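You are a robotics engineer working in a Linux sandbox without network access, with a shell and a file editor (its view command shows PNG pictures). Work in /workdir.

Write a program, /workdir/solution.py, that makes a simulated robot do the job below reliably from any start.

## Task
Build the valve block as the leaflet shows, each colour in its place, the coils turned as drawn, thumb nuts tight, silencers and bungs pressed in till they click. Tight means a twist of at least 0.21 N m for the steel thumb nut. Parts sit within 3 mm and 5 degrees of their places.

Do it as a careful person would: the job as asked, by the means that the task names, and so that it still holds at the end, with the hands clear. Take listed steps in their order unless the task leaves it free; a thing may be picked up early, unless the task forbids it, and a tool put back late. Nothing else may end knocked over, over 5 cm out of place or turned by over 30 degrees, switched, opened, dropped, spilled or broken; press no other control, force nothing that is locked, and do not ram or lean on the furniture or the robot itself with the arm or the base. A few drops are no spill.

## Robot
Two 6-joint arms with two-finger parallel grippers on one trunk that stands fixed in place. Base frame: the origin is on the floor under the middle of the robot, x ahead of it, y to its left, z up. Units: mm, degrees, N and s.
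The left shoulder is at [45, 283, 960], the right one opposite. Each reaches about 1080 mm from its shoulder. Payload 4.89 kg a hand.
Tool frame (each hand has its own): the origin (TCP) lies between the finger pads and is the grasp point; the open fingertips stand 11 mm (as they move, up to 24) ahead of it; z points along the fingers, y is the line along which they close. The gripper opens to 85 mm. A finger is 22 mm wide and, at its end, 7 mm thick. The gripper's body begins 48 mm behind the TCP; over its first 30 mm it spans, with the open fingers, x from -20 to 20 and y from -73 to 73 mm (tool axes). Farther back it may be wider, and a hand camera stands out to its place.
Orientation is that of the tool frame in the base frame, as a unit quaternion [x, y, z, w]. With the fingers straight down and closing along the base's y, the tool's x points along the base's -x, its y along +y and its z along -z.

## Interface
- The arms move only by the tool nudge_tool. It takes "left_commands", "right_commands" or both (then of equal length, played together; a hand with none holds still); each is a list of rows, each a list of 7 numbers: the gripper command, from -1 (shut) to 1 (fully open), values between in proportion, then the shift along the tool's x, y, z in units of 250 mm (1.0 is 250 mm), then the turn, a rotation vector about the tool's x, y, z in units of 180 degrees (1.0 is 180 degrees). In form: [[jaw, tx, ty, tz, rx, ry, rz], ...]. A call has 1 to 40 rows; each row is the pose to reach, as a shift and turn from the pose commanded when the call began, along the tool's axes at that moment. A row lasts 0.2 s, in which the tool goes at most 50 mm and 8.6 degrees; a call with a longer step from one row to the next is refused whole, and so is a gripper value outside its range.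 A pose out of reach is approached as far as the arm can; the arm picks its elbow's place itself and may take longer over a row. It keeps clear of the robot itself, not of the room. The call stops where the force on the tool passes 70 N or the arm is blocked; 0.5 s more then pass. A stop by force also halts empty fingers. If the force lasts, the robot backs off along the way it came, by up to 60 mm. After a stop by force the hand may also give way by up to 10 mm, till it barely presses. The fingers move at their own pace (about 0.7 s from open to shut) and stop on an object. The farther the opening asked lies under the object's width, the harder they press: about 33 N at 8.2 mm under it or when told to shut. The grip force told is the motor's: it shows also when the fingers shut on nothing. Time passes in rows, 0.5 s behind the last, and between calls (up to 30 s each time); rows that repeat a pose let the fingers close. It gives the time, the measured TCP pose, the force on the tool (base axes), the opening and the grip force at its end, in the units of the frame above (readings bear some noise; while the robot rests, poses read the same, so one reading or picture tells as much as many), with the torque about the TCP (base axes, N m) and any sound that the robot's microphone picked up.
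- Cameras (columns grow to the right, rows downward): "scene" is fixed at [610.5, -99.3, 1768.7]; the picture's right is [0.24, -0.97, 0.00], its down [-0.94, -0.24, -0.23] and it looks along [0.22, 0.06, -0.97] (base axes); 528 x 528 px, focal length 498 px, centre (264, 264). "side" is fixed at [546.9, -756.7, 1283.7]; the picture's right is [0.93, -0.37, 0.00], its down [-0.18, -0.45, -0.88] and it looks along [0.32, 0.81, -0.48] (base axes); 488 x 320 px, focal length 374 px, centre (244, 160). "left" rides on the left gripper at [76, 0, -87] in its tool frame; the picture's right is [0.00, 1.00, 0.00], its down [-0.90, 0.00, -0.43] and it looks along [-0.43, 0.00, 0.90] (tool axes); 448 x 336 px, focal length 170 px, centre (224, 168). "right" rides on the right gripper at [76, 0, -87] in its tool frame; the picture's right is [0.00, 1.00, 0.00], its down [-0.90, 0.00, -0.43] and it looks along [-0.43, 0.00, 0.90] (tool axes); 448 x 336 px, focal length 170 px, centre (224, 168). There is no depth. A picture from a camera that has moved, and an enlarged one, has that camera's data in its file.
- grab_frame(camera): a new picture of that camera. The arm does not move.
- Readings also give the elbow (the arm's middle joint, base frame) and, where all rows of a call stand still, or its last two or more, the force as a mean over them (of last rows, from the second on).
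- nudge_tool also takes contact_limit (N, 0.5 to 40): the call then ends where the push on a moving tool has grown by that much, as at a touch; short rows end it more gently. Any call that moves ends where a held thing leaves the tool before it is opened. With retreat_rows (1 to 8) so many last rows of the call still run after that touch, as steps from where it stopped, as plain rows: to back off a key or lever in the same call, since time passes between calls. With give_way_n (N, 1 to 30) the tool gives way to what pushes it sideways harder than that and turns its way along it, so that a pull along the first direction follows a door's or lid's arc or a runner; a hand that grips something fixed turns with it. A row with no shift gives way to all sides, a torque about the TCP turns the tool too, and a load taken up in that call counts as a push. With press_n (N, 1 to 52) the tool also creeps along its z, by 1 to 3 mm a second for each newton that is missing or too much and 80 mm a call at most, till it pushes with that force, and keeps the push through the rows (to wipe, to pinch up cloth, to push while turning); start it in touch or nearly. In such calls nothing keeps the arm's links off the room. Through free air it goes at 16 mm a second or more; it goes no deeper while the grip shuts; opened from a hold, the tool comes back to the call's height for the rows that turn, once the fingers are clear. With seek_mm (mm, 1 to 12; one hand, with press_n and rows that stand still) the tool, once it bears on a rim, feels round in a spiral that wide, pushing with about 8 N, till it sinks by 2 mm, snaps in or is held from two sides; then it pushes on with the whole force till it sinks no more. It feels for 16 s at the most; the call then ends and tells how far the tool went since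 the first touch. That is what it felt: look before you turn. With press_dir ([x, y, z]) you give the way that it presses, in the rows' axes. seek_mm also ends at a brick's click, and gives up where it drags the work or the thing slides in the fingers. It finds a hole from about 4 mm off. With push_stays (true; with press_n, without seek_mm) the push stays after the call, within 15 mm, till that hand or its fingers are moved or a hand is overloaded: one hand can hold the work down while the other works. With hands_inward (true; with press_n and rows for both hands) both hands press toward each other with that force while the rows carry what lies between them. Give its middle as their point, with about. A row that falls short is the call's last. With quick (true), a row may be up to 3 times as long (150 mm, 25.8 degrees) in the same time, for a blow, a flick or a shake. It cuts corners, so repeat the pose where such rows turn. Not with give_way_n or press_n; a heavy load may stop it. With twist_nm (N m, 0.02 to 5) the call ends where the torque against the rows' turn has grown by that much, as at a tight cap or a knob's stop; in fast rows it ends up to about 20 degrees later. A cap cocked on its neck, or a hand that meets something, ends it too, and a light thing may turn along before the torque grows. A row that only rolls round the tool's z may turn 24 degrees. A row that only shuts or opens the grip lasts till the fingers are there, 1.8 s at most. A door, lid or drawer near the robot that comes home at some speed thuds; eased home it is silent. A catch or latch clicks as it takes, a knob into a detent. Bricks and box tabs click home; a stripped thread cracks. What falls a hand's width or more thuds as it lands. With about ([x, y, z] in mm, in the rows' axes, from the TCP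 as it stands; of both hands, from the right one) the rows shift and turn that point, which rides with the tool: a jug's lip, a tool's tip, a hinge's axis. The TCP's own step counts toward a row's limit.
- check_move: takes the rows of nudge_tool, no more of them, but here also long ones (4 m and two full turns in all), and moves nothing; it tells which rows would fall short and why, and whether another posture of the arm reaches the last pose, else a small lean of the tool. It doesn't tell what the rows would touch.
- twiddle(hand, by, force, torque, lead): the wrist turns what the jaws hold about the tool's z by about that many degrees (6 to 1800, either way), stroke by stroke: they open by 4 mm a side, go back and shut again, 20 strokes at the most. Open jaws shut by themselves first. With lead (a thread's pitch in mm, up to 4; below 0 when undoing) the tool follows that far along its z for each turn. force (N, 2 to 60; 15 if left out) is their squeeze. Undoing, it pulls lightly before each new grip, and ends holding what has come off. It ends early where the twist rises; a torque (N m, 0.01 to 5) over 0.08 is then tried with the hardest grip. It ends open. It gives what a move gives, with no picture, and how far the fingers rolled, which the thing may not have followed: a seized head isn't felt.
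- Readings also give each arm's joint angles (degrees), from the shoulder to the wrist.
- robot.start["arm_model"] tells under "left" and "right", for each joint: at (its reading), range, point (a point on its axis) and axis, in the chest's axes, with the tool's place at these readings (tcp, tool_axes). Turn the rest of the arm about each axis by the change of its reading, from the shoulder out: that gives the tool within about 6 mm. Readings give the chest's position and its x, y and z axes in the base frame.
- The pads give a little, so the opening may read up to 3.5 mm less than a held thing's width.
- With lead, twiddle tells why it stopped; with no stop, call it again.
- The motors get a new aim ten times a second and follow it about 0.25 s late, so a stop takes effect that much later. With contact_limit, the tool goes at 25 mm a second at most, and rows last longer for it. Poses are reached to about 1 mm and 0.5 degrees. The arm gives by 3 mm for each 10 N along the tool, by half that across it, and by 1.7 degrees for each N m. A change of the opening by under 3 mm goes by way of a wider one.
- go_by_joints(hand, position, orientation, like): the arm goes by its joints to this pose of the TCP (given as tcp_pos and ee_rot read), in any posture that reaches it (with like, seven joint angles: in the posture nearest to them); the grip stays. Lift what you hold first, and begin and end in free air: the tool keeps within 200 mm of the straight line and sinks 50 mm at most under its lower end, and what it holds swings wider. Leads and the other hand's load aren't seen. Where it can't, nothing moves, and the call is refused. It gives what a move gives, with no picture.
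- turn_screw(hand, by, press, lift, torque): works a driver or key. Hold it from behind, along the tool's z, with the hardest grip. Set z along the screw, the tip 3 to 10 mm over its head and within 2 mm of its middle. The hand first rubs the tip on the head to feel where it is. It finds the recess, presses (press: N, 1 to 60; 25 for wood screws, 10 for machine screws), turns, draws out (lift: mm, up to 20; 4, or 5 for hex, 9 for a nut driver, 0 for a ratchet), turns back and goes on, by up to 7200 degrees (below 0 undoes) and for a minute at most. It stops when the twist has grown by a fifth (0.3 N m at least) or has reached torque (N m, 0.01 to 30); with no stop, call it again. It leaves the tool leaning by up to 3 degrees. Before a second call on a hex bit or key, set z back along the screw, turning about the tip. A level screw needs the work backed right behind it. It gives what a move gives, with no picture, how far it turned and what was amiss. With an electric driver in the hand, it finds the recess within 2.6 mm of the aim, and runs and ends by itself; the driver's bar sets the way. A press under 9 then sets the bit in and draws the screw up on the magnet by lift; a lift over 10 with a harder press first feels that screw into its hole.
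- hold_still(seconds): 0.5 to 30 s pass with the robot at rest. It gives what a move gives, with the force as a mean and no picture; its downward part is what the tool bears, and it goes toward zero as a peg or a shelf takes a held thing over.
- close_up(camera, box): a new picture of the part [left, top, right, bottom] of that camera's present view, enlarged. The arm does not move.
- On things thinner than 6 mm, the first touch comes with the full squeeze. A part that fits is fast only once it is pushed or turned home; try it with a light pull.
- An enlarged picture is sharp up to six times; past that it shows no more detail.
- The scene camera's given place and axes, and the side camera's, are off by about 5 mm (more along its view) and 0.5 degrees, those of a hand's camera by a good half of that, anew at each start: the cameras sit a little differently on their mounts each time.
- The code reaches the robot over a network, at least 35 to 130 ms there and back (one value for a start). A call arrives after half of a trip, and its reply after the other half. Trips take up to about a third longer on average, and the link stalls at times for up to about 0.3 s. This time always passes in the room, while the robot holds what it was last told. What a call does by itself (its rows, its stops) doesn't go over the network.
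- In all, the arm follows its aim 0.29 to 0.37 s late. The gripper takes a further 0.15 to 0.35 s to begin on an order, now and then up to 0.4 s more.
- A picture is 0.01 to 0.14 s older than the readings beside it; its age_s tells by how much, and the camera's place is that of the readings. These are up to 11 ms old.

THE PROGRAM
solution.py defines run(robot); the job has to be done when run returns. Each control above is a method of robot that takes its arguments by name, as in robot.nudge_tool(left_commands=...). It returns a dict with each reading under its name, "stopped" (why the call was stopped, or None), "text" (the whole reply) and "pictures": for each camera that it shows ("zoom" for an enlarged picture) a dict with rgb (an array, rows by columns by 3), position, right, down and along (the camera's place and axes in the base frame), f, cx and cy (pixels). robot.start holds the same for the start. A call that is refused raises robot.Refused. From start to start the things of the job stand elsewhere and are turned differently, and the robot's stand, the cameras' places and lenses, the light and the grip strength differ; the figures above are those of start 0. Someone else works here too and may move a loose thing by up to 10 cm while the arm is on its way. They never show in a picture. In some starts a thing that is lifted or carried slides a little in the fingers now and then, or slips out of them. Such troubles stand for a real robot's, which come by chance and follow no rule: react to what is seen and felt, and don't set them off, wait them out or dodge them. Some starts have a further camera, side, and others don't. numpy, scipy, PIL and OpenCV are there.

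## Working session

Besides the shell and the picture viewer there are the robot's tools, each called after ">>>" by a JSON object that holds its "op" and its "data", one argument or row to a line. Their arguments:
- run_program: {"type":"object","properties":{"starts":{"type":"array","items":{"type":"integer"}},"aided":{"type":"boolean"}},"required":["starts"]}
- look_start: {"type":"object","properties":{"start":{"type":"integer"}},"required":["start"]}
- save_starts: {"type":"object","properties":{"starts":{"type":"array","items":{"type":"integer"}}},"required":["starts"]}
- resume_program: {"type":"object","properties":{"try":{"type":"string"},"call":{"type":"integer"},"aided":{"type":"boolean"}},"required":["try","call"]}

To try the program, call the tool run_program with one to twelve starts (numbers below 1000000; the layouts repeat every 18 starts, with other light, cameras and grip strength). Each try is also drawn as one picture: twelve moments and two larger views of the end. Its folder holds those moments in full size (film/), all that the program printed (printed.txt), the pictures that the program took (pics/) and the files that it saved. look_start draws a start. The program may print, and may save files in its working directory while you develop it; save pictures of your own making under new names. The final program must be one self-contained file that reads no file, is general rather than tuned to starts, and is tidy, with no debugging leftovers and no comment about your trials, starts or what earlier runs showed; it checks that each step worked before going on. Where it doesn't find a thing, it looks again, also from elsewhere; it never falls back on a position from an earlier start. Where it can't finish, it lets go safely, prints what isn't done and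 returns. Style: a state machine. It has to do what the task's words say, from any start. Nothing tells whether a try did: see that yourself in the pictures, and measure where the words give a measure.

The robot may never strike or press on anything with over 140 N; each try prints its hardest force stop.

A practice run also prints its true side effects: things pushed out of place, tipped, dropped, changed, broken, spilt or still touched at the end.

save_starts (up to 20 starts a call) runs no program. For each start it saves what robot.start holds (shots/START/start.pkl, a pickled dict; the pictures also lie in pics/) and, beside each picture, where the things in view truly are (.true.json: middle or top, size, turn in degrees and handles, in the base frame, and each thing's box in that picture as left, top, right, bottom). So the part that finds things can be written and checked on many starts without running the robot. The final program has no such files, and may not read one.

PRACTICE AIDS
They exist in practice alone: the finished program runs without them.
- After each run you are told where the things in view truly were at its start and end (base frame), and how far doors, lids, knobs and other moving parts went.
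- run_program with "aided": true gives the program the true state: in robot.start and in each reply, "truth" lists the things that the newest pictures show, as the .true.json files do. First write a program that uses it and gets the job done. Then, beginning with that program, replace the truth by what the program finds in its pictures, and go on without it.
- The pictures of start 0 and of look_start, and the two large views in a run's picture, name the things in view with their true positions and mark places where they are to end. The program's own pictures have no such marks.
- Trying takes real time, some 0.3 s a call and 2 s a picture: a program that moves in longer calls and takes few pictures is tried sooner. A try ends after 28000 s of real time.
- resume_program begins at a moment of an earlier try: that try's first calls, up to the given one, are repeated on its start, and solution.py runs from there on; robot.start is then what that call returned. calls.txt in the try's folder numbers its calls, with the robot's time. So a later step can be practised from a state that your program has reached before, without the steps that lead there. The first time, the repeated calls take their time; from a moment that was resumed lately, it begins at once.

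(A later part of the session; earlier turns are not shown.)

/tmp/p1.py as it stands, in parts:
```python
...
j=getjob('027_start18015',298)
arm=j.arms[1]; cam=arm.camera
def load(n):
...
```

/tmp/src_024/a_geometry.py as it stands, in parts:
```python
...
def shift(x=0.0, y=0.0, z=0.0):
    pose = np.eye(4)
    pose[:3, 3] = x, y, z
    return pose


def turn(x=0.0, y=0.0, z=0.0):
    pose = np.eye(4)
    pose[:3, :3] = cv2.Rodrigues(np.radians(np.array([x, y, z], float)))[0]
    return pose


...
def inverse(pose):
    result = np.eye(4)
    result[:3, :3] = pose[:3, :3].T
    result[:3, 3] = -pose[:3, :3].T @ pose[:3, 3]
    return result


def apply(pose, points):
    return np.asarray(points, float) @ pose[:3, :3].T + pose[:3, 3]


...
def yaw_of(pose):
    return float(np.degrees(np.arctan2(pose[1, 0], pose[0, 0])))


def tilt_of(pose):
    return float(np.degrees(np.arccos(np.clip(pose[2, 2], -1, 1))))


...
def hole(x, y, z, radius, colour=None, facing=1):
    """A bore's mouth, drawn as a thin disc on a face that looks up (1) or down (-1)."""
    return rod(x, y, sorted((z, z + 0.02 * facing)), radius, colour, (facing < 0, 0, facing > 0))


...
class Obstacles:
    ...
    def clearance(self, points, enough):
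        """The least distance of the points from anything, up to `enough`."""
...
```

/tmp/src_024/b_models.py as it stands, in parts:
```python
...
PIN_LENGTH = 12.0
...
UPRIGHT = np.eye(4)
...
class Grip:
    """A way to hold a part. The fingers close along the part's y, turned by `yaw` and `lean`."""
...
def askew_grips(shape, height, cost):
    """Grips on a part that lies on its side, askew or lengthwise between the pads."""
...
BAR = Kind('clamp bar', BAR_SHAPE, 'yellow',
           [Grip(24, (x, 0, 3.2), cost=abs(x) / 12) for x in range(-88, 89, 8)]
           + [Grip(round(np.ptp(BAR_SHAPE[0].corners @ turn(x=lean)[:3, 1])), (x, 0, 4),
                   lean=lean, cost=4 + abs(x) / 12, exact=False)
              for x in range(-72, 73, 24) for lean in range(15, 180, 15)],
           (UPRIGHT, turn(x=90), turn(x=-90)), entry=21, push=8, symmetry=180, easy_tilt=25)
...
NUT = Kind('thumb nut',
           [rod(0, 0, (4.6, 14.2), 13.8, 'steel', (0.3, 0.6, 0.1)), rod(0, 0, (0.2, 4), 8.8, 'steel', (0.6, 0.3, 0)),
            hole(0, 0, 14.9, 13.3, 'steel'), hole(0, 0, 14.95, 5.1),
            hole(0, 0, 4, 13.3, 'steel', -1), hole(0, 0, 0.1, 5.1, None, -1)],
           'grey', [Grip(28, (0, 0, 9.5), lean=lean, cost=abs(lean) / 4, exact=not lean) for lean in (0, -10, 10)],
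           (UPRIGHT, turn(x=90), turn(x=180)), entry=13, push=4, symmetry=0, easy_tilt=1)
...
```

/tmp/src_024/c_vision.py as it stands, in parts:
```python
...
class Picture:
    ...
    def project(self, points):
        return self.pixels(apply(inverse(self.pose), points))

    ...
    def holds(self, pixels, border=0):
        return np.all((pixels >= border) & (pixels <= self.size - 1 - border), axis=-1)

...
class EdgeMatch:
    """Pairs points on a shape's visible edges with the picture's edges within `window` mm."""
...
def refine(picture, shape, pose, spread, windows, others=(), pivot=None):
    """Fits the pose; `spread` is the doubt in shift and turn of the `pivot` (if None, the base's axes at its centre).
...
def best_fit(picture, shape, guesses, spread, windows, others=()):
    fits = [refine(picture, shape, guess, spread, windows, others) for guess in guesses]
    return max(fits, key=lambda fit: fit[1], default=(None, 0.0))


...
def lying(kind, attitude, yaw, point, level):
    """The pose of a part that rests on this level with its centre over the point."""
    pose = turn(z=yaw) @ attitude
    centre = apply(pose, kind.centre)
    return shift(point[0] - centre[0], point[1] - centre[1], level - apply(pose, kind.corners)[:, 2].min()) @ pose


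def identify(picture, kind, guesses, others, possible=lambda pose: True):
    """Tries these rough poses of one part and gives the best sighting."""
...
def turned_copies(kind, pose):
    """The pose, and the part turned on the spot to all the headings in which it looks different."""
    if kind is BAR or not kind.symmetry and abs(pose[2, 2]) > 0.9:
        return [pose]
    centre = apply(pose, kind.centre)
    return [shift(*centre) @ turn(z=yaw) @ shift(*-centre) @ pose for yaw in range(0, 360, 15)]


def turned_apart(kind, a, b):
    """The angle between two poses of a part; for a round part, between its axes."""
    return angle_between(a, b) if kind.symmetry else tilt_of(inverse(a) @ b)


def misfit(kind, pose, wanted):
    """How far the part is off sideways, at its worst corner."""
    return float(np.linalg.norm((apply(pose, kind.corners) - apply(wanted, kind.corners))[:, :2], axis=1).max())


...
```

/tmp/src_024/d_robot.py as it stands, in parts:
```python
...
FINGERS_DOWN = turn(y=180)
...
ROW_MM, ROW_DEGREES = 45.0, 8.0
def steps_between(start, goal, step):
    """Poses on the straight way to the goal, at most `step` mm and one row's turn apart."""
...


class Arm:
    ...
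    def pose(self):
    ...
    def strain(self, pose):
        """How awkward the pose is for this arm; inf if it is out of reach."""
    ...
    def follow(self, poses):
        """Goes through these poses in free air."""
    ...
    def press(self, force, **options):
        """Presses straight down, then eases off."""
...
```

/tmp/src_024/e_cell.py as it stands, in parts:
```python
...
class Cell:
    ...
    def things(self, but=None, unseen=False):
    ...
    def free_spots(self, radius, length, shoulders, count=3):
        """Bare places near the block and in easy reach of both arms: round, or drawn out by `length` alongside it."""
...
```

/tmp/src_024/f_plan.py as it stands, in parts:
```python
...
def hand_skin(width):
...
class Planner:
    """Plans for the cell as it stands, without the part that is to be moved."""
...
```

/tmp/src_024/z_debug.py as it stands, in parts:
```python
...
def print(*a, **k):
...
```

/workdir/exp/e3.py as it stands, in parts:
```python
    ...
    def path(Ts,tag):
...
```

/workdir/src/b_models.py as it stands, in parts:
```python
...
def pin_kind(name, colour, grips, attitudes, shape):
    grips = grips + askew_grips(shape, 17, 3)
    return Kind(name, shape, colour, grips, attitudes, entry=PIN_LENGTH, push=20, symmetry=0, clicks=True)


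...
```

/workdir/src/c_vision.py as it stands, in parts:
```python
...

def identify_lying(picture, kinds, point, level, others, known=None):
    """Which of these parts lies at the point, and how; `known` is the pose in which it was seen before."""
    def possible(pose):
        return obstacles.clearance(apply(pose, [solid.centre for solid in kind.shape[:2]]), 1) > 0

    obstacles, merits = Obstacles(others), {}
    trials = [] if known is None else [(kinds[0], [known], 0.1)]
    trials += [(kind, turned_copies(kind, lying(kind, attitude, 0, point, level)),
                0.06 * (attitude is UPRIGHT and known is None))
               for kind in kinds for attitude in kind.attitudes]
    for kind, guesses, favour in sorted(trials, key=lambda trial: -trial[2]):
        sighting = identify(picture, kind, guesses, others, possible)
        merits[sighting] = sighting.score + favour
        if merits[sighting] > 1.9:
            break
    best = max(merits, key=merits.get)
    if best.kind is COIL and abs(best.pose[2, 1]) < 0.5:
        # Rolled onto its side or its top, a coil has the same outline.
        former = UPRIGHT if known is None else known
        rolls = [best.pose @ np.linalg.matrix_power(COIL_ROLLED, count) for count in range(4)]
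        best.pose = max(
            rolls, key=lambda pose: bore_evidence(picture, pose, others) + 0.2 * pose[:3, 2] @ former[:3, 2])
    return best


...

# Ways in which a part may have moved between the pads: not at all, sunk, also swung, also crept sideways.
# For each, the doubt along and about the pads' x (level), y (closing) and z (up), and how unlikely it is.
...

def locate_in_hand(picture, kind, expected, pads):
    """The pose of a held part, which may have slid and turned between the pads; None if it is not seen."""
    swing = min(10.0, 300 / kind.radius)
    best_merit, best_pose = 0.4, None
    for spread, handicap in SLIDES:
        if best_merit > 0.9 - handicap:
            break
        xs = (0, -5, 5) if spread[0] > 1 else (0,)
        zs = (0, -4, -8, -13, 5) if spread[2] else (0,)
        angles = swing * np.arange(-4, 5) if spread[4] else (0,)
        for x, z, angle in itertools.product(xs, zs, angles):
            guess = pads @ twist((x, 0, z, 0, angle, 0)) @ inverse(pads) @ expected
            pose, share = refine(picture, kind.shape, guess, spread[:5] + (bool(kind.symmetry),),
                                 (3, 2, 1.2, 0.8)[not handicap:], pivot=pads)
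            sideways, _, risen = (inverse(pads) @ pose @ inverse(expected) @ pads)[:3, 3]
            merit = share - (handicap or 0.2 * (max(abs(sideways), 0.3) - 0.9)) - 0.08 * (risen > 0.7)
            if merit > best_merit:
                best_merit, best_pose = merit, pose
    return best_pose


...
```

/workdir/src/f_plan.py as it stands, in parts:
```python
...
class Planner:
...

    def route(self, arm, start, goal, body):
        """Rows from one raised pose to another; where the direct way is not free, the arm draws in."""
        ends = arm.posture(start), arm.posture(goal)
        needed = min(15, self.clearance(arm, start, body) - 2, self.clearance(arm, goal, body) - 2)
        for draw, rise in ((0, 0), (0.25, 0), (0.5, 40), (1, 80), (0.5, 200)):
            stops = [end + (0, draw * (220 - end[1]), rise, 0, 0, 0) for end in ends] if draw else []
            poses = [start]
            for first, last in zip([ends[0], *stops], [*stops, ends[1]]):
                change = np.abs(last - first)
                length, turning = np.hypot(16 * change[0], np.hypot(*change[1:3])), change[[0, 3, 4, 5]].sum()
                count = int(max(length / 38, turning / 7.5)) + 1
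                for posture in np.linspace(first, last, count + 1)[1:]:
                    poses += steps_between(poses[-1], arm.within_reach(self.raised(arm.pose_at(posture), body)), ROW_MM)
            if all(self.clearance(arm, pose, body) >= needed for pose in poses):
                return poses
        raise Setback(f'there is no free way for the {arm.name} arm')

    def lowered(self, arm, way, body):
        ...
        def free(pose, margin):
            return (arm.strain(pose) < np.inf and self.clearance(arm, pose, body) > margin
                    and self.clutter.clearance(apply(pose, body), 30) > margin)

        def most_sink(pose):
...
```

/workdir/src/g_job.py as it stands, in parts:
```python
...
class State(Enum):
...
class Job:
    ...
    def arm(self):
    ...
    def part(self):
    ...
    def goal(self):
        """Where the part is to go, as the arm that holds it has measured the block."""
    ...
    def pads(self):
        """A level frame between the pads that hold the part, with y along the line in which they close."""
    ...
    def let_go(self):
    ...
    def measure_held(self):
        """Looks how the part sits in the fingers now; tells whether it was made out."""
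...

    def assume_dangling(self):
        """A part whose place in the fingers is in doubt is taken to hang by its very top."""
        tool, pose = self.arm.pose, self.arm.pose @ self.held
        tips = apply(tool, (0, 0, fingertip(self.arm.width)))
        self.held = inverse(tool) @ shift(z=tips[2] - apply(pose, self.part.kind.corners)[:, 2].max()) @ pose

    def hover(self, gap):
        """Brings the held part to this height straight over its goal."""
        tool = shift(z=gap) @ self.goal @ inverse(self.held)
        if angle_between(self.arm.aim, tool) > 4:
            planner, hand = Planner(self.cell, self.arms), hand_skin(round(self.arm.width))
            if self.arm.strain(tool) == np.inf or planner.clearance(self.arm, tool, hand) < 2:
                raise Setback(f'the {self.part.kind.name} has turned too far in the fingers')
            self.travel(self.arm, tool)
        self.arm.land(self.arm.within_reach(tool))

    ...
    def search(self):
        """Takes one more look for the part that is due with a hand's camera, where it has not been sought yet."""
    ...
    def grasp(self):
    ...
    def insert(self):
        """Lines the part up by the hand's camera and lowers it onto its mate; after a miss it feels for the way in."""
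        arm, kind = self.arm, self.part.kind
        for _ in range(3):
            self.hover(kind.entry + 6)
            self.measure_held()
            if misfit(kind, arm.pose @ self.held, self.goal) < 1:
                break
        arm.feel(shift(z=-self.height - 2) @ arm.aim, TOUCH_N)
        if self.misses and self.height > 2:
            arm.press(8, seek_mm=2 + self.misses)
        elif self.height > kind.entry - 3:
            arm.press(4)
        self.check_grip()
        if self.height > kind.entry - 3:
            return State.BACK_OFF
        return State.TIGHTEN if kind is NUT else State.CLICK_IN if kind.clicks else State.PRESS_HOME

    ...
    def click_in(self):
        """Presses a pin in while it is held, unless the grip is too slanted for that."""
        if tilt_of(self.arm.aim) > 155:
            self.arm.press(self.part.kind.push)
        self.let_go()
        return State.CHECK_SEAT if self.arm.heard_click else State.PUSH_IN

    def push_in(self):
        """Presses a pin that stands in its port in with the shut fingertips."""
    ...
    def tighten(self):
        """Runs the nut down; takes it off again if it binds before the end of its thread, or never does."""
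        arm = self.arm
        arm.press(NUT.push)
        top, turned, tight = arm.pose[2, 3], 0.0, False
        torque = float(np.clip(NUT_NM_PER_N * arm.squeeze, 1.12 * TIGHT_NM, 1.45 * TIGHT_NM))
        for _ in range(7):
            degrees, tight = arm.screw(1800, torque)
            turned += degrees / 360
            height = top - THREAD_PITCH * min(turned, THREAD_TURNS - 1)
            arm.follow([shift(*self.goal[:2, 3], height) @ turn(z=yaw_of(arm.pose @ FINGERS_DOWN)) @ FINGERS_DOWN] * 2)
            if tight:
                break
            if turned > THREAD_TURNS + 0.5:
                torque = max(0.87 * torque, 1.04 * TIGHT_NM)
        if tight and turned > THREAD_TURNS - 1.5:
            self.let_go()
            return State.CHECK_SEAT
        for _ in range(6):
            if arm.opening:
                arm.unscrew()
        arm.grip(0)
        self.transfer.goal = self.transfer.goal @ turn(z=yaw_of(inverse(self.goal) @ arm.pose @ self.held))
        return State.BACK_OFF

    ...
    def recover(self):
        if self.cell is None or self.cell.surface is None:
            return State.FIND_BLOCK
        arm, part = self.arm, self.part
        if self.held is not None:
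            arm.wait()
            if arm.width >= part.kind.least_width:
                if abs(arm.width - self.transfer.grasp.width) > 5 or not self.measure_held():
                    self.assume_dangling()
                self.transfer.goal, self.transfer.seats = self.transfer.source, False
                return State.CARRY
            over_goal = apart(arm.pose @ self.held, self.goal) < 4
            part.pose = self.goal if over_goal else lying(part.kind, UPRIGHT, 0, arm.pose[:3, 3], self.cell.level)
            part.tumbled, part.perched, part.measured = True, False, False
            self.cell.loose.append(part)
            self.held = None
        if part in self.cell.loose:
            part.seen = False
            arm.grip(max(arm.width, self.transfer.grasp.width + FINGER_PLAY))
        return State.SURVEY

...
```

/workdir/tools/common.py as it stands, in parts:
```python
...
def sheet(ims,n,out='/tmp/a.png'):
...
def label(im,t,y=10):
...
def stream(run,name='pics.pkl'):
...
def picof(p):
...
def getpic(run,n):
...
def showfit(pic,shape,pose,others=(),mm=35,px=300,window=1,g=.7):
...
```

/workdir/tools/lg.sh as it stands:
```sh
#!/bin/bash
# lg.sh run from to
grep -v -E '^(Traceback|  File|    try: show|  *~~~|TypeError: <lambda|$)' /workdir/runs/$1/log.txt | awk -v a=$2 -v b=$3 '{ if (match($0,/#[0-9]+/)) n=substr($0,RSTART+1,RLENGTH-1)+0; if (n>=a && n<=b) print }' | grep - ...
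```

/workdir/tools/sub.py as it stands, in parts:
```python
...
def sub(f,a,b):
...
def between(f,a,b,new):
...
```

```bash
cd /workdir; sed -i 's/j.arms\[1\]/j.arms[0]/' /tmp/p1.py; python /tmp/p1.py
```

```text
[ 778.69 -178.21  758.77]
[952.52 217.83 744.77]
held [   0.53    0.21   39.97   -0.38 -172.44    0.43]
525 [ 0.05  0.01  0.   -0.    0.   -0.  ] tip off [ 0.24 -0.38 69.02] tilt 0.38917082685650145
527 [ 0.  0.  0. -0.  0.  0.] tip off [-0.86  0.52 17.82] tilt 0.39296992082812837
531 [ 0.81  0.02  0.   -0.   -0.   -0.  ] tip off [ 1.46 -0.67 18.12] tilt 0.3800017347881007
535 [0.56 0.   0.   0.   0.   0.  ] tip off [ 0.44 -0.37 18.63] tilt 0.3865125495943952
537 [ 0.08  0.01  0.   -0.    0.    0.  ] tip off [ 0.19 -0.8  18.82] tilt 0.38270792691468297
539 [-0.01 -0.02  0.   -0.    0.   -0.  ] tip off [-1.24  0.43 18.29] tilt 0.39400726932925995
---
525 free [-0.24  0.    0.3  -0.   -0.06 -0.  ] 0.94
527 free [-0.5  -0.01  0.56 -0.   -0.16  0.  ] 0.89 hole [ 1.   -0.75  0.  ] 0.86 tip-hole (pads) [-2.25  0.16 17.82]
531 free [-0.26  0.03  0.4  -0.    3.63  0.  ] 0.95 hole [2.54 4.16 0.  ] 0.78 tip-hole (pads) [ 1.51 -4.71 18.12]
535 free [-0.26  0.01  0.41  0.    3.64  0.  ] 0.92 hole [ 1.42 -0.28  0.  ] 0.86 tip-hole (pads) [-0.8  -0.58 18.63]
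537 free [ 1.09  0.06 -0.26  0.    2.08  0.  ] 0.74 hole [ 1.44 -0.33  0.  ] 0.73 tip-hole (pads) [-0.84 -1.03 18.82]
539 free [ 1.44  0.05 -0.45  0.    1.77  0.  ] 0.79 hole [ 1.21 -0.36  0.  ] 0.86 tip-hole (pads) [-2.51 -0.56 18.29]
```

```bash
cd /workdir; grep -n "def free_spots" -A22 src/e_cell.py; grep -n "def offset_of" -A10 src/e_cell.py;  grep -n "def observe" -A42 src/e_cell.py; cat > /tmp/p2.py <<'E'
exec(open('/workdir/tools/common.py').read())
from multiprocessing import Pool
H=[hole(0,0,PIN_LENGTH-0.3,4.8)]
def one(run):
    out=[]
    for p in stream(run):
        if p['state']!='INSERT': continue
        j,pic=picof(p)
        if not j.part.kind.clicks: continue
        g0=shift(*j.goal[:3,3]); o=[(j.part.kind.shape,j.arm.pose@j.held)]+j.cell.things()[1:]
        g,s=refine(pic,H,g0,(3,3,0,0,0,0),(2.5,1.5,1,.8),o)
        g2,s2=best_fit(pic,H,[shift(x,y)@g0 for x,y in((0,0),(1.5,0),(-1.5,0),(0,1.5),(0,-1.5))],(3,3,0,0,0,0),(1.5,1,.8),o)
        R=j.pads[:3,:3].T
        out.append((run,p['n'],j.part.kind.name,(R@(g-g0)[:3,3])[:2],round(s,2),(R@(g2-g0)[:3,3])[:2],round(s2,2),round(EdgeMatch(pic,H,g,1,o).expected)))
    return out
runs=[os.path.basename(r) for r in sorted(glob.glob('/workdir/runs/023_*'))]
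with Pool(6) as P: R=sum(P.map(one,runs),[])
d=np.array([r[5] for r in R]); print(len(R),'mean',d.mean(0),'sd',d.std(0),'max',np.abs(d).max(0),'share',np.percentile([r[6] for r in R],[0,10,50,90]),'exp',np.percentile([r[7] for r in R],[0,10,50]))
for r in R:
    if np.linalg.norm(r[3]-r[5])>.4 or r[6]<.7 or np.linalg.norm(r[5])>1.3: print(*r)
E
OMP_NUM_THREADS=1 python /tmp/p2.py; grep -c "^== PUSH_IN" runs/02[1-3]_*/log.txt | grep -v ":0"
```

```text
274:    def free_spots(self, radius, length, shoulders, count=3):
275-        """Bare places near the block and in easy reach of both arms: round, or drawn out by `length` alongside it."""
276-        points = self.grid[::3, ::3].reshape(-1, 3)
277-        for offset in np.outer(np.unique(np.linspace(-length / 2, length / 2, 5)), self.block[:3, 0]):
278-            points = points[self.look_up(self.room, points + offset) > radius]
279-            for shape, pose in self.things(unseen=True):
280-                points = points[shape[0].distance(apply(inverse(pose), points + offset)) > radius]
281-        far = np.max([np.linalg.norm((points - shoulder)[:, :2], axis=1) for shoulder in shoulders], axis=0)
282-        costs = np.linalg.norm(points - self.block[:3, 3], axis=1) + 2 * np.maximum(far - 860, 0)
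283-        spots = []
284-        for point in points[np.argsort(costs)]:
285-            if len(spots) < count and all(np.linalg.norm(point - spot) > 110 for spot in spots):
286-                spots.append(point)
287-        return spots
288-
289-
206:    def offset_of(self, part, picture):
207-        """How far the picture shows the part from where it should be, and the share of its edges that it shows."""
208-        if picture is None:
209-            return 0.0, 0.0
210-        kind, others = part.kind, self.things(but=part)
211-        pose, share = refine(picture, kind.shape, part.pose, level_spread(kind, part.pose), (3, 2, 1.2, 1), others)
212-        return misfit(kind, pose, part.pose), share
213-
214-    def map_bench(self, picture):
215-        """Notes how far the bench goes, where it is bare, and what else stands on it."""
216-        self.grid = level_grid(self.block[:3, 3], 800, self.MAP_STEP)
98:    def observe(self, picture, centre, reach):
99-        """Checks the known parts round this point, and looks there for those that are lacking."""
100-        for part in self.loose:
101-            others = self.things(but=part)
102-            near = np.linalg.norm((part.centre - centre)[:2]) < reach
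103-            if near and picture.shows(part.kind.shape[0], part.pose, others):
104-                self._recheck(picture, part, others)
105-        self.seek(picture, centre, reach)
106-
107-    def seek(self, picture, centre, reach):
108-        centre = np.r_[centre[:2], self.level]
109-        self.find_bar(picture, centre, reach)
110-        self._find_in_rack(picture, centre, reach)
111-        if self.lacks(NUT) and any(part.kind is NUT and part.tumbled for part in self.loose):
112-            self._find_nut_on_block(picture)
113-        for colour in dict.fromkeys(kind.colour for kind in KINDS if kind is not BAR):
114-            self._find_lying(picture, centre, reach, [kind for kind in KINDS if kind.colour == colour])
115-
116-    def _recheck(self, picture, part, others):
117-        kind = part.kind
118-        if part.perched:
119-            spread = level_spread(kind, part.pose)
120-            pose, edges = refine(picture, kind.shape, part.pose, spread, (3, 2, 1.5, 1.2), others)
121-            sighting = Sighting(kind, pose, 0.0, edges + 0.1)
122-        elif kind is BAR and part.tumbled:
123-            sighting = identify_fallen_bar(picture, part.centre, yaw_of(part.pose), self.level, others)
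124-        elif kind is not BAR and apply(part.pose, kind.corners)[:, 2].min() < self.level + 2.5:
125-            sighting = identify_lying(picture, [kind], part.centre, self.level, others, part.pose)
126-            if sighting.score < 1.65 and np.linalg.norm(sighting.centre - part.centre) > 4:
127-                again = identify_lying(picture, [kind], sighting.centre, self.level, others)
128-                sighting = again if again.score > sighting.score + 0.05 else sighting
129-        else:
130-            sighting = identify(picture, kind, [part.pose], others)
131-        in_place = np.linalg.norm(sighting.centre - part.centre) < 5
132-        still_there = part.seen and in_place and (sighting.sure or sighting.edges > 0.55)
133-        part.seen = still_there or self.credible(picture, sighting, others)
134-        if part.seen and not (in_place and part.measured and np.linalg.norm(picture.eye - part.centre) > CLOSE_BY):
135-            part.tumbled |= sighting.pose[:3, 2] @ part.pose[:3, 2] < 0.5
136-            part.pose = sighting.pose
137-
138-    def find_bar(self, picture, centre, reach):
139-        if self.lacks(BAR):
140-            size, top = np.ptp(BAR.corners, axis=0)[:2], centre + (0, 0, CRADLE_TOP)
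58 mean [0.29 0.04] sd [0.23 0.44] max [0.69 0.79] share [0.67 0.73 0.85 0.94] exp [13. 14. 15.]
023_start145 416 silencer [ 0.78 -0.42] 0.67 [0.65 0.06] 0.79 14
023_start145 418 silencer [ 0.2  -0.43] 0.8 [-0.23 -0.66] 0.73 15
023_start145 451 silencer [ 0.4  -0.49] 0.73 [0.29 0.48] 0.79 14
023_start145 476 bung [ 0.2  -0.04] 0.67 [0.08 0.44] 0.8 15
023_start146 370 silencer [ 0.88 -0.03] 0.64 [ 0.49 -0.44] 0.71 14
023_start146 415 bung [ 0.74 -0.3 ] 0.86 [0.54 0.68] 0.93 14
023_start149 474 bung [0.4  0.36] 0.71 [ 0.3  -0.39] 0.8 14
023_start149 496 bung [ 0.48 -0.18] 0.57 [0.37 0.43] 0.67 14
023_start152 424 silencer [ 0.32 -0.5 ] 0.67 [-0.11  0.31] 0.69 15
023_start152 447 silencer [0.88 0.04] 0.73 [ 0.31 -0.79] 0.69 15
023_start154 421 bung [ 0.09 -0.3 ] 0.87 [0.12 0.45] 0.93 15
023_start154 444 bung [ 0.31 -0.16] 0.79 [0.26 0.64] 1.0 14
023_start156 438 bung [0.52 0.37] 0.8 [ 0.46 -0.29] 0.86 15
023_start158 416 silencer [ 0.47 -0.27] 0.64 [0.44 0.26] 0.73 14
023_start158 467 bung [ 0.28 -0.29] 0.79 [0.25 0.4 ] 0.86 14
023_start161 366 silencer [ 0.4  -0.15] 0.64 [0.27 0.38] 0.8 14
023_start161 412 bung [0.18 0.46] 0.86 [ 0.12 -0.47] 0.93 14
runs/021_start107/log.txt:3
runs/021_start115/log.txt:3
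runs/021_start116/log.txt:4
runs/021_start118/log.txt:4
runs/023_start145/log.txt:1
```

```bash
cd /workdir; cat > /tmp/p2.py <<'E'
exec(open('/workdir/tools/common.py').read())
from multiprocessing import Pool
RS=(4.8,5.0,5.2,5.4,5.6)
def one(run):
    out=[]
    for p in stream(run):
        if p['state']!='INSERT': continue
        j,pic=picof(p)
        if not j.part.kind.clicks: continue
        g0=shift(*j.goal[:3,3]); o=[(j.part.kind.shape,j.arm.pose@j.held)]+j.cell.things()[1:]
        R=j.pads[:3,:3].T; row=[]
        for r in RS:
            H=[hole(0,0,PIN_LENGTH-0.3,r)]
            g,s=refine(pic,H,g0,(3,3,0,0,0,0),(2.5,1.5,1,.8),o)
            row.append([*(R@(g-g0)[:3,3])[:2],s])
        out.append(row)
    return out
runs=[os.path.basename(r) for r in sorted(glob.glob('/workdir/runs/02[13]_*'))]
with Pool(6) as P: R=np.array(sum(P.map(one,runs),[]))
for i,r in enumerate(RS): print(r,len(R),'mean',R[:,i].mean(0),'sd',R[:,i].std(0),'max',np.abs(R[:,i]).max(0),'share',np.percentile(R[:,i,2],[0,5,50]))
E
OMP_NUM_THREADS=1 python /tmp/p2.py; cat > /tmp/p3.py <<'E'
exec(open('/workdir/tools/common.py').read())
ims=[]
for n in (410,411,412,458,465,469):
    j,pic=getpic('027_start18015',n); o=[t for t in j.cell.things() if t[0] is not NUT.shape]; P=np.array([748.,-35,750])
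    if not pic.holds(pic.project(P[None]),5)[0]: continue
    for a in (0,30,44,60):
        s=identify(pic,NUT,turned_copies(NUT,lying(NUT,turn(x=a),0,P,j.cell.level)),o)
        print(n,a,s.centre,s.pose[:3,2],'%.2f %.2f'%(s.colours,s.edges))
        if a in(0,44): ims.append(label(showfit(pic,NUT.shape,s.pose,o,mm=28,px=200),f'{n} {a}'))
sheet(ims,6)
E
python /tmp/p3.py; grep -n "def _find_lying" -A32 src/e_cell.py; grep -n "def credible" -A16 src/e_cell.py; grep -n "def level_spread" -A7 src/c_vision.py
```

```text
4.8 80 mean [0.42 0.01 0.76] sd [0.38 0.41 0.18] max [1.99 1.73 1.  ] share [0.   0.56 0.8 ]
5.0 80 mean [0.6  0.03 0.8 ] sd [0.41 0.24 0.2 ] max [2.2  0.87 1.  ] share [0.   0.6  0.85]
5.2 80 mean [0.75 0.05 0.79] sd [0.4  0.21 0.21] max [2.26 0.77 1.  ] share [0.   0.53 0.85]
5.4 80 mean [0.94 0.11 0.69] sd [0.39 0.28 0.19] max [2.34 0.79 1.  ] share [0.   0.47 0.73]
5.6 80 mean [1.13 0.17 0.61] sd [0.4  0.4  0.15] max [2.41 0.96 0.87] share [0.   0.47 0.6 ]
156:    def _find_lying(self, picture, centre, reach, kinds):
157-        if not any(map(self.lacks, kinds)):
158-            return
159-        step = 2.0
160-        thickness = min(np.ptp(kind.shape[0].corners[:, 0]) for kind in kinds)
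161-        grid = level_grid(centre + (0, 0, thickness / 2), reach, step)
162-        allowed = self.look_up(self.surface, grid) & (np.linalg.norm((grid - centre)[..., :2], axis=2) < reach)
163-        for point in seeds(picture, kinds[0].colour, grid, allowed, self.things(), thickness / step):
164-            others = self.things()
165-            if any(map(self.lacks, kinds)) and np.isinf(picture.cover(others, point[None] - picture.eye)[0]):
166-                sighting = identify_lying(picture, kinds, point, self.level, others)
167-                if self.credible(picture, sighting, others):
168-                    self.add(sighting)
169-
170-    def traces(self, picture, centre, reach, kind):
171-        """Frames where the picture shows this part's colour on or against something, the nearest first."""
172-        step, others = 2.0, self.things()
173-        thickness = np.ptp(kind.shape[0].corners, axis=0).min()
174-        grid = level_grid(centre, reach, step)
175-        if kind is BAR:
176-            size = np.ptp(kind.corners, axis=0)[:2]
177-            marks = find_slabs(picture, kind.key, size, centre, reach + kind.radius, others=self.fixtures()[1:2])
178-        else:
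179-            allowed = self.look_up(self.charted, grid)
180-            points = seeds(picture, kind.key, grid, allowed, look_alikes(others, kind.key), thickness / step)
181-            marks = [shift(*point) for point in sorted(points, key=lambda point: np.linalg.norm(point - centre))]
182-        for mark in marks:
183-            ray = picture.on_level(picture.project(mark[:3, 3]), self.level) - picture.eye
184-            point = picture.eye + ray * min(1, cover(others, picture.eye, ray[None])[0]) - unit(ray) * thickness * 0.7
185-            yield shift(*point) @ turn(z=yaw_of(mark))
186-
187-    def find_perched(self, pictures, trace, kind):
188-        guesses = [guess for attitude in kind.attitudes + (UPRIGHT,) * kind.clicks
84:    def credible(self, picture, sighting, others):
85-        """Whether to believe a sighting.
86-
87-        Much looks a little like a nut, and anything may stand on unknown ground: there it takes bare bench all round.
88-        Where a part was seen in error before, it also takes a look from close by.
89-        """
90-        kind, centre = sighting.kind, sighting.centre
91-        doubtful = any(np.linalg.norm((centre - decoy)[:2]) < 15 for decoy in self.decoys)
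92-        if not sighting.sure or doubtful and np.linalg.norm(picture.eye - centre) > CLOSE_BY:
93-            return False
94-        if self.look_up(self.charted, centre) and sighting.score > 1.58 * (kind is NUT or doubtful):
95-            return True
96-        return Patch(picture, kind, centre, others, kind.colour).isolation(sighting.pose) > 0.93
97-
98-    def observe(self, picture, centre, reach):
99-        """Checks the known parts round this point, and looks there for those that are lacking."""
100-        for part in self.loose:
231:def level_spread(kind, pose):
232-    return ON_LEVEL if kind.symmetry or abs(pose[2, 2]) < 0.9 else ON_LEVEL[:5] + (0,)
233-
234-
235-# ----------------------------------------------------------------------------
236-# Finding things
237-# ----------------------------------------------------------------------------
238-Traceback (most recent call last):
  File "/tmp/p3.py", line 4, in <module>
    j,pic=getpic('027_start18015',n); o=[t for t in j.cell.things() if t[0] is not NUT.shape]; P=np.array([748.,-35,750])
    ^^^^^
TypeError: cannot unpack non-iterable NoneType object
```

View /tmp/a.png

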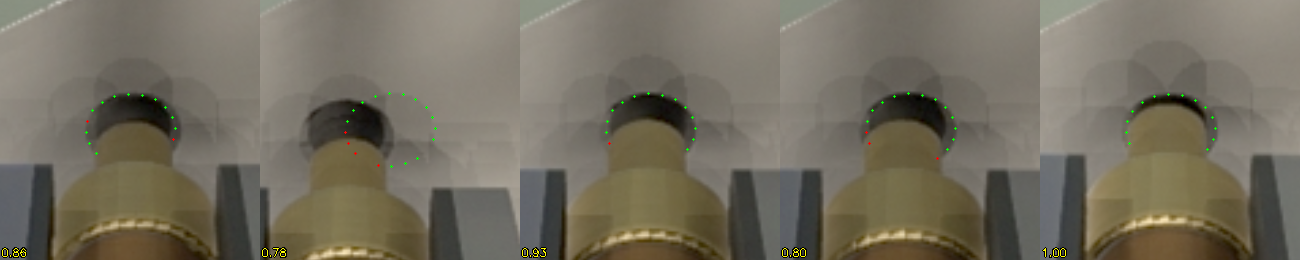

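```bash
cd /workdir; python - <<'E'
import glob,re,numpy as np,collections
np.set_printoptions(precision=2,suppress=True)
D=collections.defaultdict(list)
for f in glob.glob('runs/02[1-3]_*/log.txt'):
    L=open(f).read().split('\n')
    for i,l in enumerate(L):
        if l.startswith('>>> Fitted') and 'seat' in L[i-1]:
            D[l.split()[-1]].append([float(x) for x in re.search(r'\[(.*)\]',L[i-1]).group(1).split()][:2])
for k,v in D.items(): v=np.array(v); print(k,len(v),v.mean(0),v.std(0),np.abs(v).max(0))
E
sed -i 's/(410,411,412,458,465,469)/(411,412,458,465,469)/' /tmp/p3.py; python /tmp/p3.py
```

```text
valve 88 [0.04 0.16] [0.27 0.24] [0.7 0.6]
coil 80 [-0.04  0.01] [0.41 0.34] [0.9 0.9]
bar 24 [-0.45  0.09] [0.46 0.36] [1.4 0.9]
nut 43 [0.22 0.11] [0.3 0.4] [0.8 1.1]
silencer 45 [ 0.74 -0.03] [0.56 0.3 ] [2.1 1.1]
bung 46 [ 0.17 -0.07] [0.18 0.21] [0.5 0.6]
411 0 [748.69 -33.76 750.07] [0. 0. 1.] 0.92 0.48
411 30 [748.9  -34.61 753.17] [0.49 0.11 0.87] 0.92 0.58
411 44 [746.98 -32.99 754.01] [ 0.67 -0.2   0.72] 0.97 0.53
411 60 [749.25 -35.07 755.25] [-0.86  0.06  0.5 ] 0.89 0.67
412 0 [748.74 -33.97 750.07] [0. 0. 1.] 0.93 0.47
412 30 [748.82 -34.62 753.17] [0.48 0.12 0.87] 0.92 0.59
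412 44 [748.06 -34.81 754.01] [-0.69  0.02  0.72] 0.95 0.76
412 60 [749.03 -35.05 755.25] [-0.87  0.04  0.5 ] 0.90 0.67
458 0 [744.87 -35.19 750.07] [0. 0. 1.] 0.75 0.74
458 30 [737.61 -41.38 753.17] [0.14 0.48 0.87] 0.86 0.33
458 44 [740.62 -41.99 754.01] [ 0.47 -0.52  0.72] 0.88 0.41
458 60 [737.12 -45.72 755.25] [ 0.05 -0.86  0.5 ] 0.84 0.43
465 0 [745.25 -34.73 750.07] [0. 0. 1.] 0.82 0.83
465 30 [746.61 -33.91 753.17] [ 0.48 -0.13  0.87] 0.75 0.47
465 44 [744.32 -34.14 754.01] [0.61 0.33 0.72] 0.85 0.33
465 60 [743.55 -34.36 755.25] [-0.56 -0.66  0.5 ] 0.84 0.40
469 0 [738.92 -34.74 750.07] [0. 0. 1.] 0.76 0.42
469 30 [740.69 -35.05 753.17] [0.48 0.13 0.87] 0.89 0.49
469 44 [742.4  -32.75 754.01] [ 0.6  -0.35  0.72] 0.77 0.50
469 60 [735.8  -34.77 755.25] [-0.28 -0.82  0.5 ] 0.88 0.34
```

View /tmp/a.png

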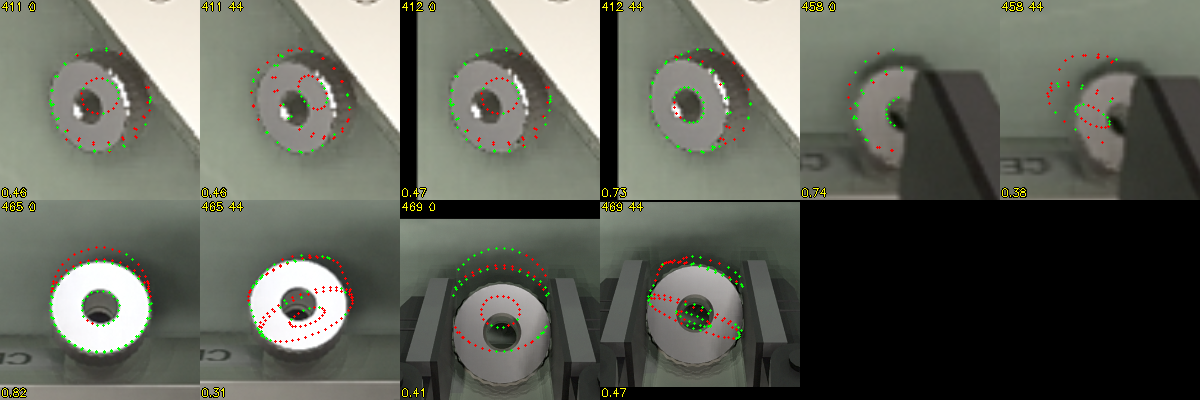

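```bash
cd /workdir; python - <<'E'
import glob,re
for f in sorted(glob.glob('runs/0[12]*/log.txt')):
    k=st=''
    L=open(f).read().split('\n')
    for i,l in enumerate(L):
        if l.startswith('== '): st=l.split()[1]; n=l.split()[2]
        if l.startswith('== GRASP'): k=' '.join(l.split()[6:12])
        if 'held [' in l and 'nut' in k and f>'runs/017':
            v=[float(x) for x in re.search(r'\[(.*?)\]',l).group(1).split()]
            if abs(v[4])>2: print(f[5:-8],n,st,k,v)
        if l.startswith('== PUSH_IN') and f>'runs/022': print(f[5:-8],n,st,k)
E
grep -n "class Obstacles" -A22 src/a_geometry.py; cat exp/dropper.py; cat tools/sub.py
```

```text
021_start107 #323 CARRY thumb nut left w28 tilt 30/60 [-3.1, 0.4, 0.5, -0.0, 4.1, -0.0]
023_start145 #422 PUSH_IN silencer left w16 tilt 8/8 cost
027_start18015 #469 CARRY thumb nut right w28 tilt 0/0 [-1.2, -1.1, 7.2, -0.0, -14.5, 0.0]
182:class Obstacles:
183-    def __init__(self, things, level=-np.inf):
184-        self.level = level
185-        self.solids = [(solid, inverse(pose)) for shape, pose in things for solid in shape]
186-        corners = [apply(pose, solid.corners) for shape, pose in things for solid in shape]
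187-        self.lows = np.reshape([points.min(axis=0) for points in corners], (-1, 3))
188-        self.highs = np.reshape([points.max(axis=0) for points in corners], (-1, 3))
189-
190-    def clearance(self, points, enough):
191-        """The least distance of the points from anything, up to `enough`."""
192-        columns = points.T.copy()
193-        lowest, highest = columns.min(axis=1), columns.max(axis=1)
194-        least = min(enough, lowest[2] - self.level)
195-        lows, highs = self.lows - least, self.highs + least
196-        for number in np.flatnonzero(((lows < highest) & (highs > lowest)).all(axis=1)):
197-            near = points[((columns > lows[number, :, None]) & (columns < highs[number, :, None])).all(axis=0)]
198-            if len(near):
199-                solid, to_solid = self.solids[number]
200-                least = min(least, solid.distance(apply(to_solid, near)).min())
201-        return least
202-
203-
_drops = {}
def _drop(job, rng, tilt=0, span=(0.0, 1.0)):
    arm = job.arm; planner, body = Planner(job.cell, job.arms), job.body(arm)
    try:
        way = planner.route(arm, *(arm.within_reach(planner.raised(end, body)) for end in (arm.aim, job.goal @ inverse(job.held))), body)
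        way = planner.lowered(arm, way, body)
        arm.lift(max(2, way[0][2, 3] - arm.aim[2, 3]))
        way = steps_between(arm.aim, way[1], ROW_MM) + way[2:]
        arm.follow(way[:1 + int(rng.uniform(*span) * len(way))])
        for _ in range(20 * bool(tilt)):
            t = planner.raised(arm.aim @ turn(rng.uniform(-tilt, tilt) / 2, rng.uniform(-tilt, tilt)), body)
            if arm.strain(t) < 3 and planner.clearance(arm, t, body) > 18:
                arm.follow(steps_between(arm.aim, t, 40)); break
        arm.grip(arm.width + 25); arm.wait(); arm.grip(0)
    except Setback as e: print('real', e)
    nm = job.part.kind.name.split()
    r = job.robot.grab_frame(camera='scene')
    ts = [t for t in r['truth'] if nm[0] in t['name'] and nm[-1] in t['name'] and all(np.linalg.norm(t['centre'][:2] - p.centre[:2]) > 14 for p in job.cell.loose + job.cell.fitted if p.kind is job.part.kind)]
    print('DROP', nm[-1], *['%s t%d' % (apply(inverse(job.cell.block), t['centre']).round(), t['tilt']) for t in ts], 'from', apply(inverse(job.cell.block), arm.pose[:3, 3]).round())
    return State.RECOVER
A,B,C,D,E_,F,G=['/workdir/src/'+n+'.py' for n in 'a_geometry b_models c_vision d_robot e_cell f_plan g_job'.split()]; Z='/workdir/src/z_debug.py'
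def sub(f,a,b):
    s=open(f).read(); assert s.count(a)==1,(f,a,s.count(a)); open(f,'w').write(s.replace(a,b))
def between(f,a,b,new):
    s=open(f).read(); assert s.count(a)==1,(f,a,s.count(a)); i=s.index(a); j=s.index(b,i+len(a)); open(f,'w').write(s[:i]+new+s[j:])
```

```bash
cd /workdir; bash tools/lg.sh 023_start145 416 433 200
```

```text
 #416 pic left
 truth [779.0,29.0,796.0] -48.0 0 [775.0,817.0]
 held [-0.1 -0. 0. 0. -0. -0. ] share 0.91 off goal [-1.3 -0.2 18.6 -0.1 -0. -0.1]
 #417 nudge l 3 t1064 [778.0,28.2,817.4] F [-0.5,-0.5,0.9] w 15.6 
 #418 pic left
 truth [781.0,27.0,796.0] -48.0 0 [775.0,816.0]
 held [-0.1 -0.1 0. -0. 0. 0. ] share 0.94 off goal [-0. -0.7 18.3 0.1 -0. -0.1]
 #419 nudge l 6 t1066 [778.2,28.8,806.2] F [0.0,0.6,-4.6] w 15.6 CL ["stopped in row 4 (left hand): TOUCH
== CLICK_IN #419 t1066 real 1469
 #420 nudge l 6 t1068 [779.1,28.0,803.6] F [-2.8,2.4,17.6] w 15.6 {'press_n': 20} 
 #421 nudge l 5 t1070 [778.7,28.4,803.7] F [1.5,-0.3,2.3] w 15.6 {'press_n': 1.5} 
 #422 nudge l 1 t1071 [778.6,28.2,802.8] F [0.4,-0.4,0.1] w 24.9 
== PUSH_IN #422 t1071 real 1474
 #423 nudge l 5 t1073 [778.6,30.8,848.2] F [0.6,-0.5,0.1] w 24.9 
 #424 nudge l 4 t1074 [779.6,29.4,891.2] F [0.1,0.2,-0.5] w 0.0 
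 #425 nudge l 4 t1076 [780.1,27.3,890.1] F [-1.1,0.4,-0.7] w 0.0 
 #427 nudge l 4 t1078 [780.1,28.6,841.2] F [-0.3,0.6,0.9] w 0.0 
 #428 nudge l 7 t1080 [779.5,27.6,827.2] F [0.4,0.0,0.9] w 0.0 CL ["stopped in row 6 (left hand): TOUCH
 #429 nudge l 6 t1082 [779.9,28.0,822.9] F [-6.3,3.2,27.0] w 0.0 {'press_n': 26.0} ['heard: snap']
 #430 nudge l 5 t1084 [779.6,28.2,823.1] F [0.4,-0.3,0.5] w 0.0 {'press_n': 1.5} 
== CHECK_SEAT #430 t1084 real 1488
 #431 nudge l 5 t1086 [779.5,28.1,867.0] F [-0.3,0.5,0.1] w 43.1 
 #432 nudge l 1 t1087 [779.6,28.1,866.9] F [0.0,0.6,-0.6] w 43.1 
 #433 pic left
 truth [781.0,28.0,779.0] -48.0 2 [758.0,800.0]
 seat [1.8 0.2 0. 0. 0. 0. ] 0.91
>>> Fitted: silencer
== CHOOSE #433 t1087 real 1492
== APPROACH #433 t1087 real 1492 silencer left w16 tilt 8/8 cost 2.2 [952.7 223.3 744.6] [ 779.4 -127.9 758.6] [-2.8 0. 39.8]
```

```bash
cd /workdir; rm -rf /tmp/src_026; cp -r src /tmp/src_026; cat > /tmp/e.py <<'E'
exec(open('/workdir/tools/sub.py').read())
between(C,"# Ways in which a part may have moved","\n\ndef locate_in_hand",
'''# Ways in which a part may have moved between the pads: not at all, swung, sunk, both, also crept sideways.
# For each, the doubt along and about the pads' x (level), y (closing) and z (up), and how unlikely it is.
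SLIDES = (((1, 1, 0, 0, 0, 1), 0.0), ((0, 1, 0, 0, 8, 1), 0.05), ((0, 1, 5, 0, 0, 1), 0.06),
          ((0, 1, 5, 0, 8, 1), 0.15), ((3, 1, 5, 0, 8, 1), 0.28))
''')
sub(C,'''def identify_lying(''','''def leaning_nuts(point, level, obstacles):
    """Poses in which a nut that has rolled to this point may lean on what stands next to it."""
    def gap(yaw):
        return obstacles.clearance(apply(shift(*point[:2], level) @ turn(z=yaw), [(0, 8, 15)]), 15)

    yaw = min(range(0, 360, 10), key=gap)
    return [lying(NUT, turn(x=tilt), yaw, point, level) for tilt in (45, 70, -110, -135)] if gap(yaw) < 12 else []


def identify_lying(''')
sub(C,'''               for kind in kinds for attitude in kind.attitudes]
    for kind, guesses, favour''','''               for kind in kinds for attitude in kind.attitudes]
    if NUT in kinds:
        trials += [(NUT, [pose], -0.04) for pose in leaning_nuts(point, level, obstacles)]
    for kind, guesses, favour''')
sub(B,"grips = grips + askew_grips(shape, 17, 3)","grips = grips + askew_grips(shape, 17, 3) + [Grip(8, (0, 0, 5), cost=9, exact=False)]")
sub(G,'''    def assume_dangling(self):''','''    def is_lined_up(self):
        """Whether the held part is seen to stand upright on its mate."""
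        return self.measure_held() and misfit(self.part.kind, self.arm.pose @ self.held, self.goal) < 5

    def assume_dangling(self):''')
sub(G,'''        if self.height > kind.entry - 3:
            return State.BACK_OFF
        return State.TIGHTEN''','''        in_doubt = (self.misses or kind is NUT) and not arm.heard_click
        if self.height > kind.entry - 3 or in_doubt and not self.is_lined_up():
            return State.BACK_OFF
        return State.TIGHTEN''')
sub(G,'''            self.arm.press(self.part.kind.push)
        self.let_go()
''','''            self.arm.press(self.part.kind.push)
        if not (self.arm.heard_click or self.is_lined_up()):
            return State.BACK_OFF
        self.let_go()
''')
sub(G,'''            if self.arm.strain(tool) == np.inf or planner.clearance(self.arm, tool, hand) < 2:
''','''            cannot_turn = self.part.kind is NUT and self.transfer.seats and tilt_of(tool) < 173
            if cannot_turn or self.arm.strain(tool) == np.inf or planner.clearance(self.arm, tool, hand) < 2:
''')
sub(G,'''            arm.follow([shift(*self.goal[:2, 3], height) @ turn(z=yaw_of(arm.pose @ FINGERS_DOWN)) @ FINGERS_DOWN] * 2)
''','''            square = shift(*self.goal[:2, 3], height) @ turn(z=yaw_of(arm.pose @ FINGERS_DOWN)) @ FINGERS_DOWN
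            arm.follow(steps_between(arm.aim, square, ROW_MM) + [square])
''')
sub(G,'''                if abs(arm.width - self.transfer.grasp.width) > 5 or not self.measure_held():
                    self.assume_dangling()
                self.transfer.goal, self.transfer.seats = self.transfer.source, False
                return State.CARRY
''','''                if abs(arm.width - self.transfer.grasp.width) > 5 or not self.measure_held():
                    self.assume_dangling()
                self.transfer.goal, self.transfer.seats = self.resting_place(), False
                return State.CARRY
''')
sub(G,'''    def hover(self, gap):''','''    def resting_place(self):
        """Where to set down a held part that can't go on: where it came from, unless it has tumbled or turned."""
        arm, kind, source = self.arm, self.part.kind, self.transfer.source
        turned = turned_apart(kind, self.transfer.tool @ self.held, UPRIGHT) > 7
        if kind is BAR or not (turned or self.part.tumbled):
            return source
        planner, hand = Planner(self.cell, self.arms), hand_skin(round(arm.width))
        places = (lying(kind, attitude, 0, spot, self.cell.level) for attitude in (source, arm.pose @ self.held)
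                  for spot in self.cell.free_spots(kind.radius + 30, 0, [arm.shoulder]))
        return next((place for place in places if planner.has_room(arm, place @ inverse(self.held), hand)), source)

    def hover(self, gap):''')
sub(G,'''            if cannot_turn or self.arm.strain(tool) == np.inf or planner.clearance(self.arm, tool, hand) < 2:
''','''            if cannot_turn or not planner.has_room(self.arm, tool, hand):
''')
sub(F,'''    def route(self''','''    def has_room(self, arm, tool, body, margin=2):
        return arm.strain(tool) < np.inf and self.clearance(arm, tool, body) > margin

    def route(self''')
sub(F,'''            return (arm.strain(pose) < np.inf and self.clearance(arm, pose, body) > margin
                    and self.clutter.clearance(apply(pose, body), 30) > margin)
''','''            return self.has_room(arm, pose, body, margin) and self.clutter.clearance(apply(pose, body), 30) > margin
''')
sub(G,'''        self.held = inverse(tool) @ shift(z=tips[2] - apply(pose, self.part.kind.corners)[:, 2].max()) @ pose
''','''        self.held = inverse(tool) @ shift(z=tips[2] - apply(pose, self.part.kind.corners)[:, 2].max()) @ pose
        self.part.tumbled = True
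''')
E
python /tmp/e.py; grep -n "tumbled" src/[a-g]*.py | cut -c1-170; grep -n "class Part" -A32 src/e_cell.py
```

```text
src/e_cell.py:15:    tumbled: bool = False    # it fell, and may have turned over
src/e_cell.py:72:            part = Part(sighting.kind, sighting.pose, tumbled=perched or tilt_of(sighting.pose) > 45, perched=perched)
src/e_cell.py:75:                part.tumbled |= former.tumbled or tilt_of(former.pose) > 45
src/e_cell.py:82:                part.tumbled = True
src/e_cell.py:111:        if self.lacks(NUT) and any(part.kind is NUT and part.tumbled for part in self.loose):
src/e_cell.py:122:        elif kind is BAR and part.tumbled:
src/e_cell.py:135:            part.tumbled |= sighting.pose[:3, 2] @ part.pose[:3, 2] < 0.5
src/g_job.py:191:        self.part.tumbled = True
src/g_job.py:194:        """Where to set down a held part that can't go on: where it came from, unless it has tumbled or turned."""
src/g_job.py:197:        if kind is BAR or not (turned or self.part.tumbled):
src/g_job.py:339:        if first_look and part.tumbled and not part.perched and part.kind is COIL and part.pose[2, 1] < 0.5:
src/g_job.py:359:            part.tumbled = abs(evidence) < 0.1
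src/g_job.py:360:            if evidence <= -0.1 or part.tumbled and tilt_of(part.pose) > 135:
src/g_job.py:379:        if pose is None and part.tumbled:
src/g_job.py:549:            part.tumbled, part.perched, part.measured = True, False, False
10:class Part:
11-    kind: Kind
12-    pose: np.ndarray
13-    seen: bool = True        # it was there at the last look
14-    measured: bool = False   # a hand has looked at it from close by
15-    tumbled: bool = False    # it fell, and may have turned over
16-    perched: bool = False    # it lies on or against something
17-    lost_at: np.ndarray = None   # where it went out of sight, till a close look has found it again
18-
19-    @property
20-    def centre(self):
21-        return apply(self.pose, self.kind.centre)
22-
23-    @property
24-    def last_trace(self):
25-        return self.centre if self.lost_at is None else self.lost_at
26-
27-
28-def is_over(slab, pose, points):
29-    return slab.distance(apply(inverse(pose), points) * (1, 1, 0) + (0, 0, 1)) < 0
30-
31-
32-class Cell:
33-    MAP_STEP = 5.0
34-
35-    def __init__(self, block):
36-        self.block = block
37-        self.leaflet = self.rack = self.cradle = None
38-        self.loose, self.fitted = [], []
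39-        self.grid = self.surface = self.charted = self.room = None
40-        self.clutter, self.decoys = [], []
41-
42-    @property
```

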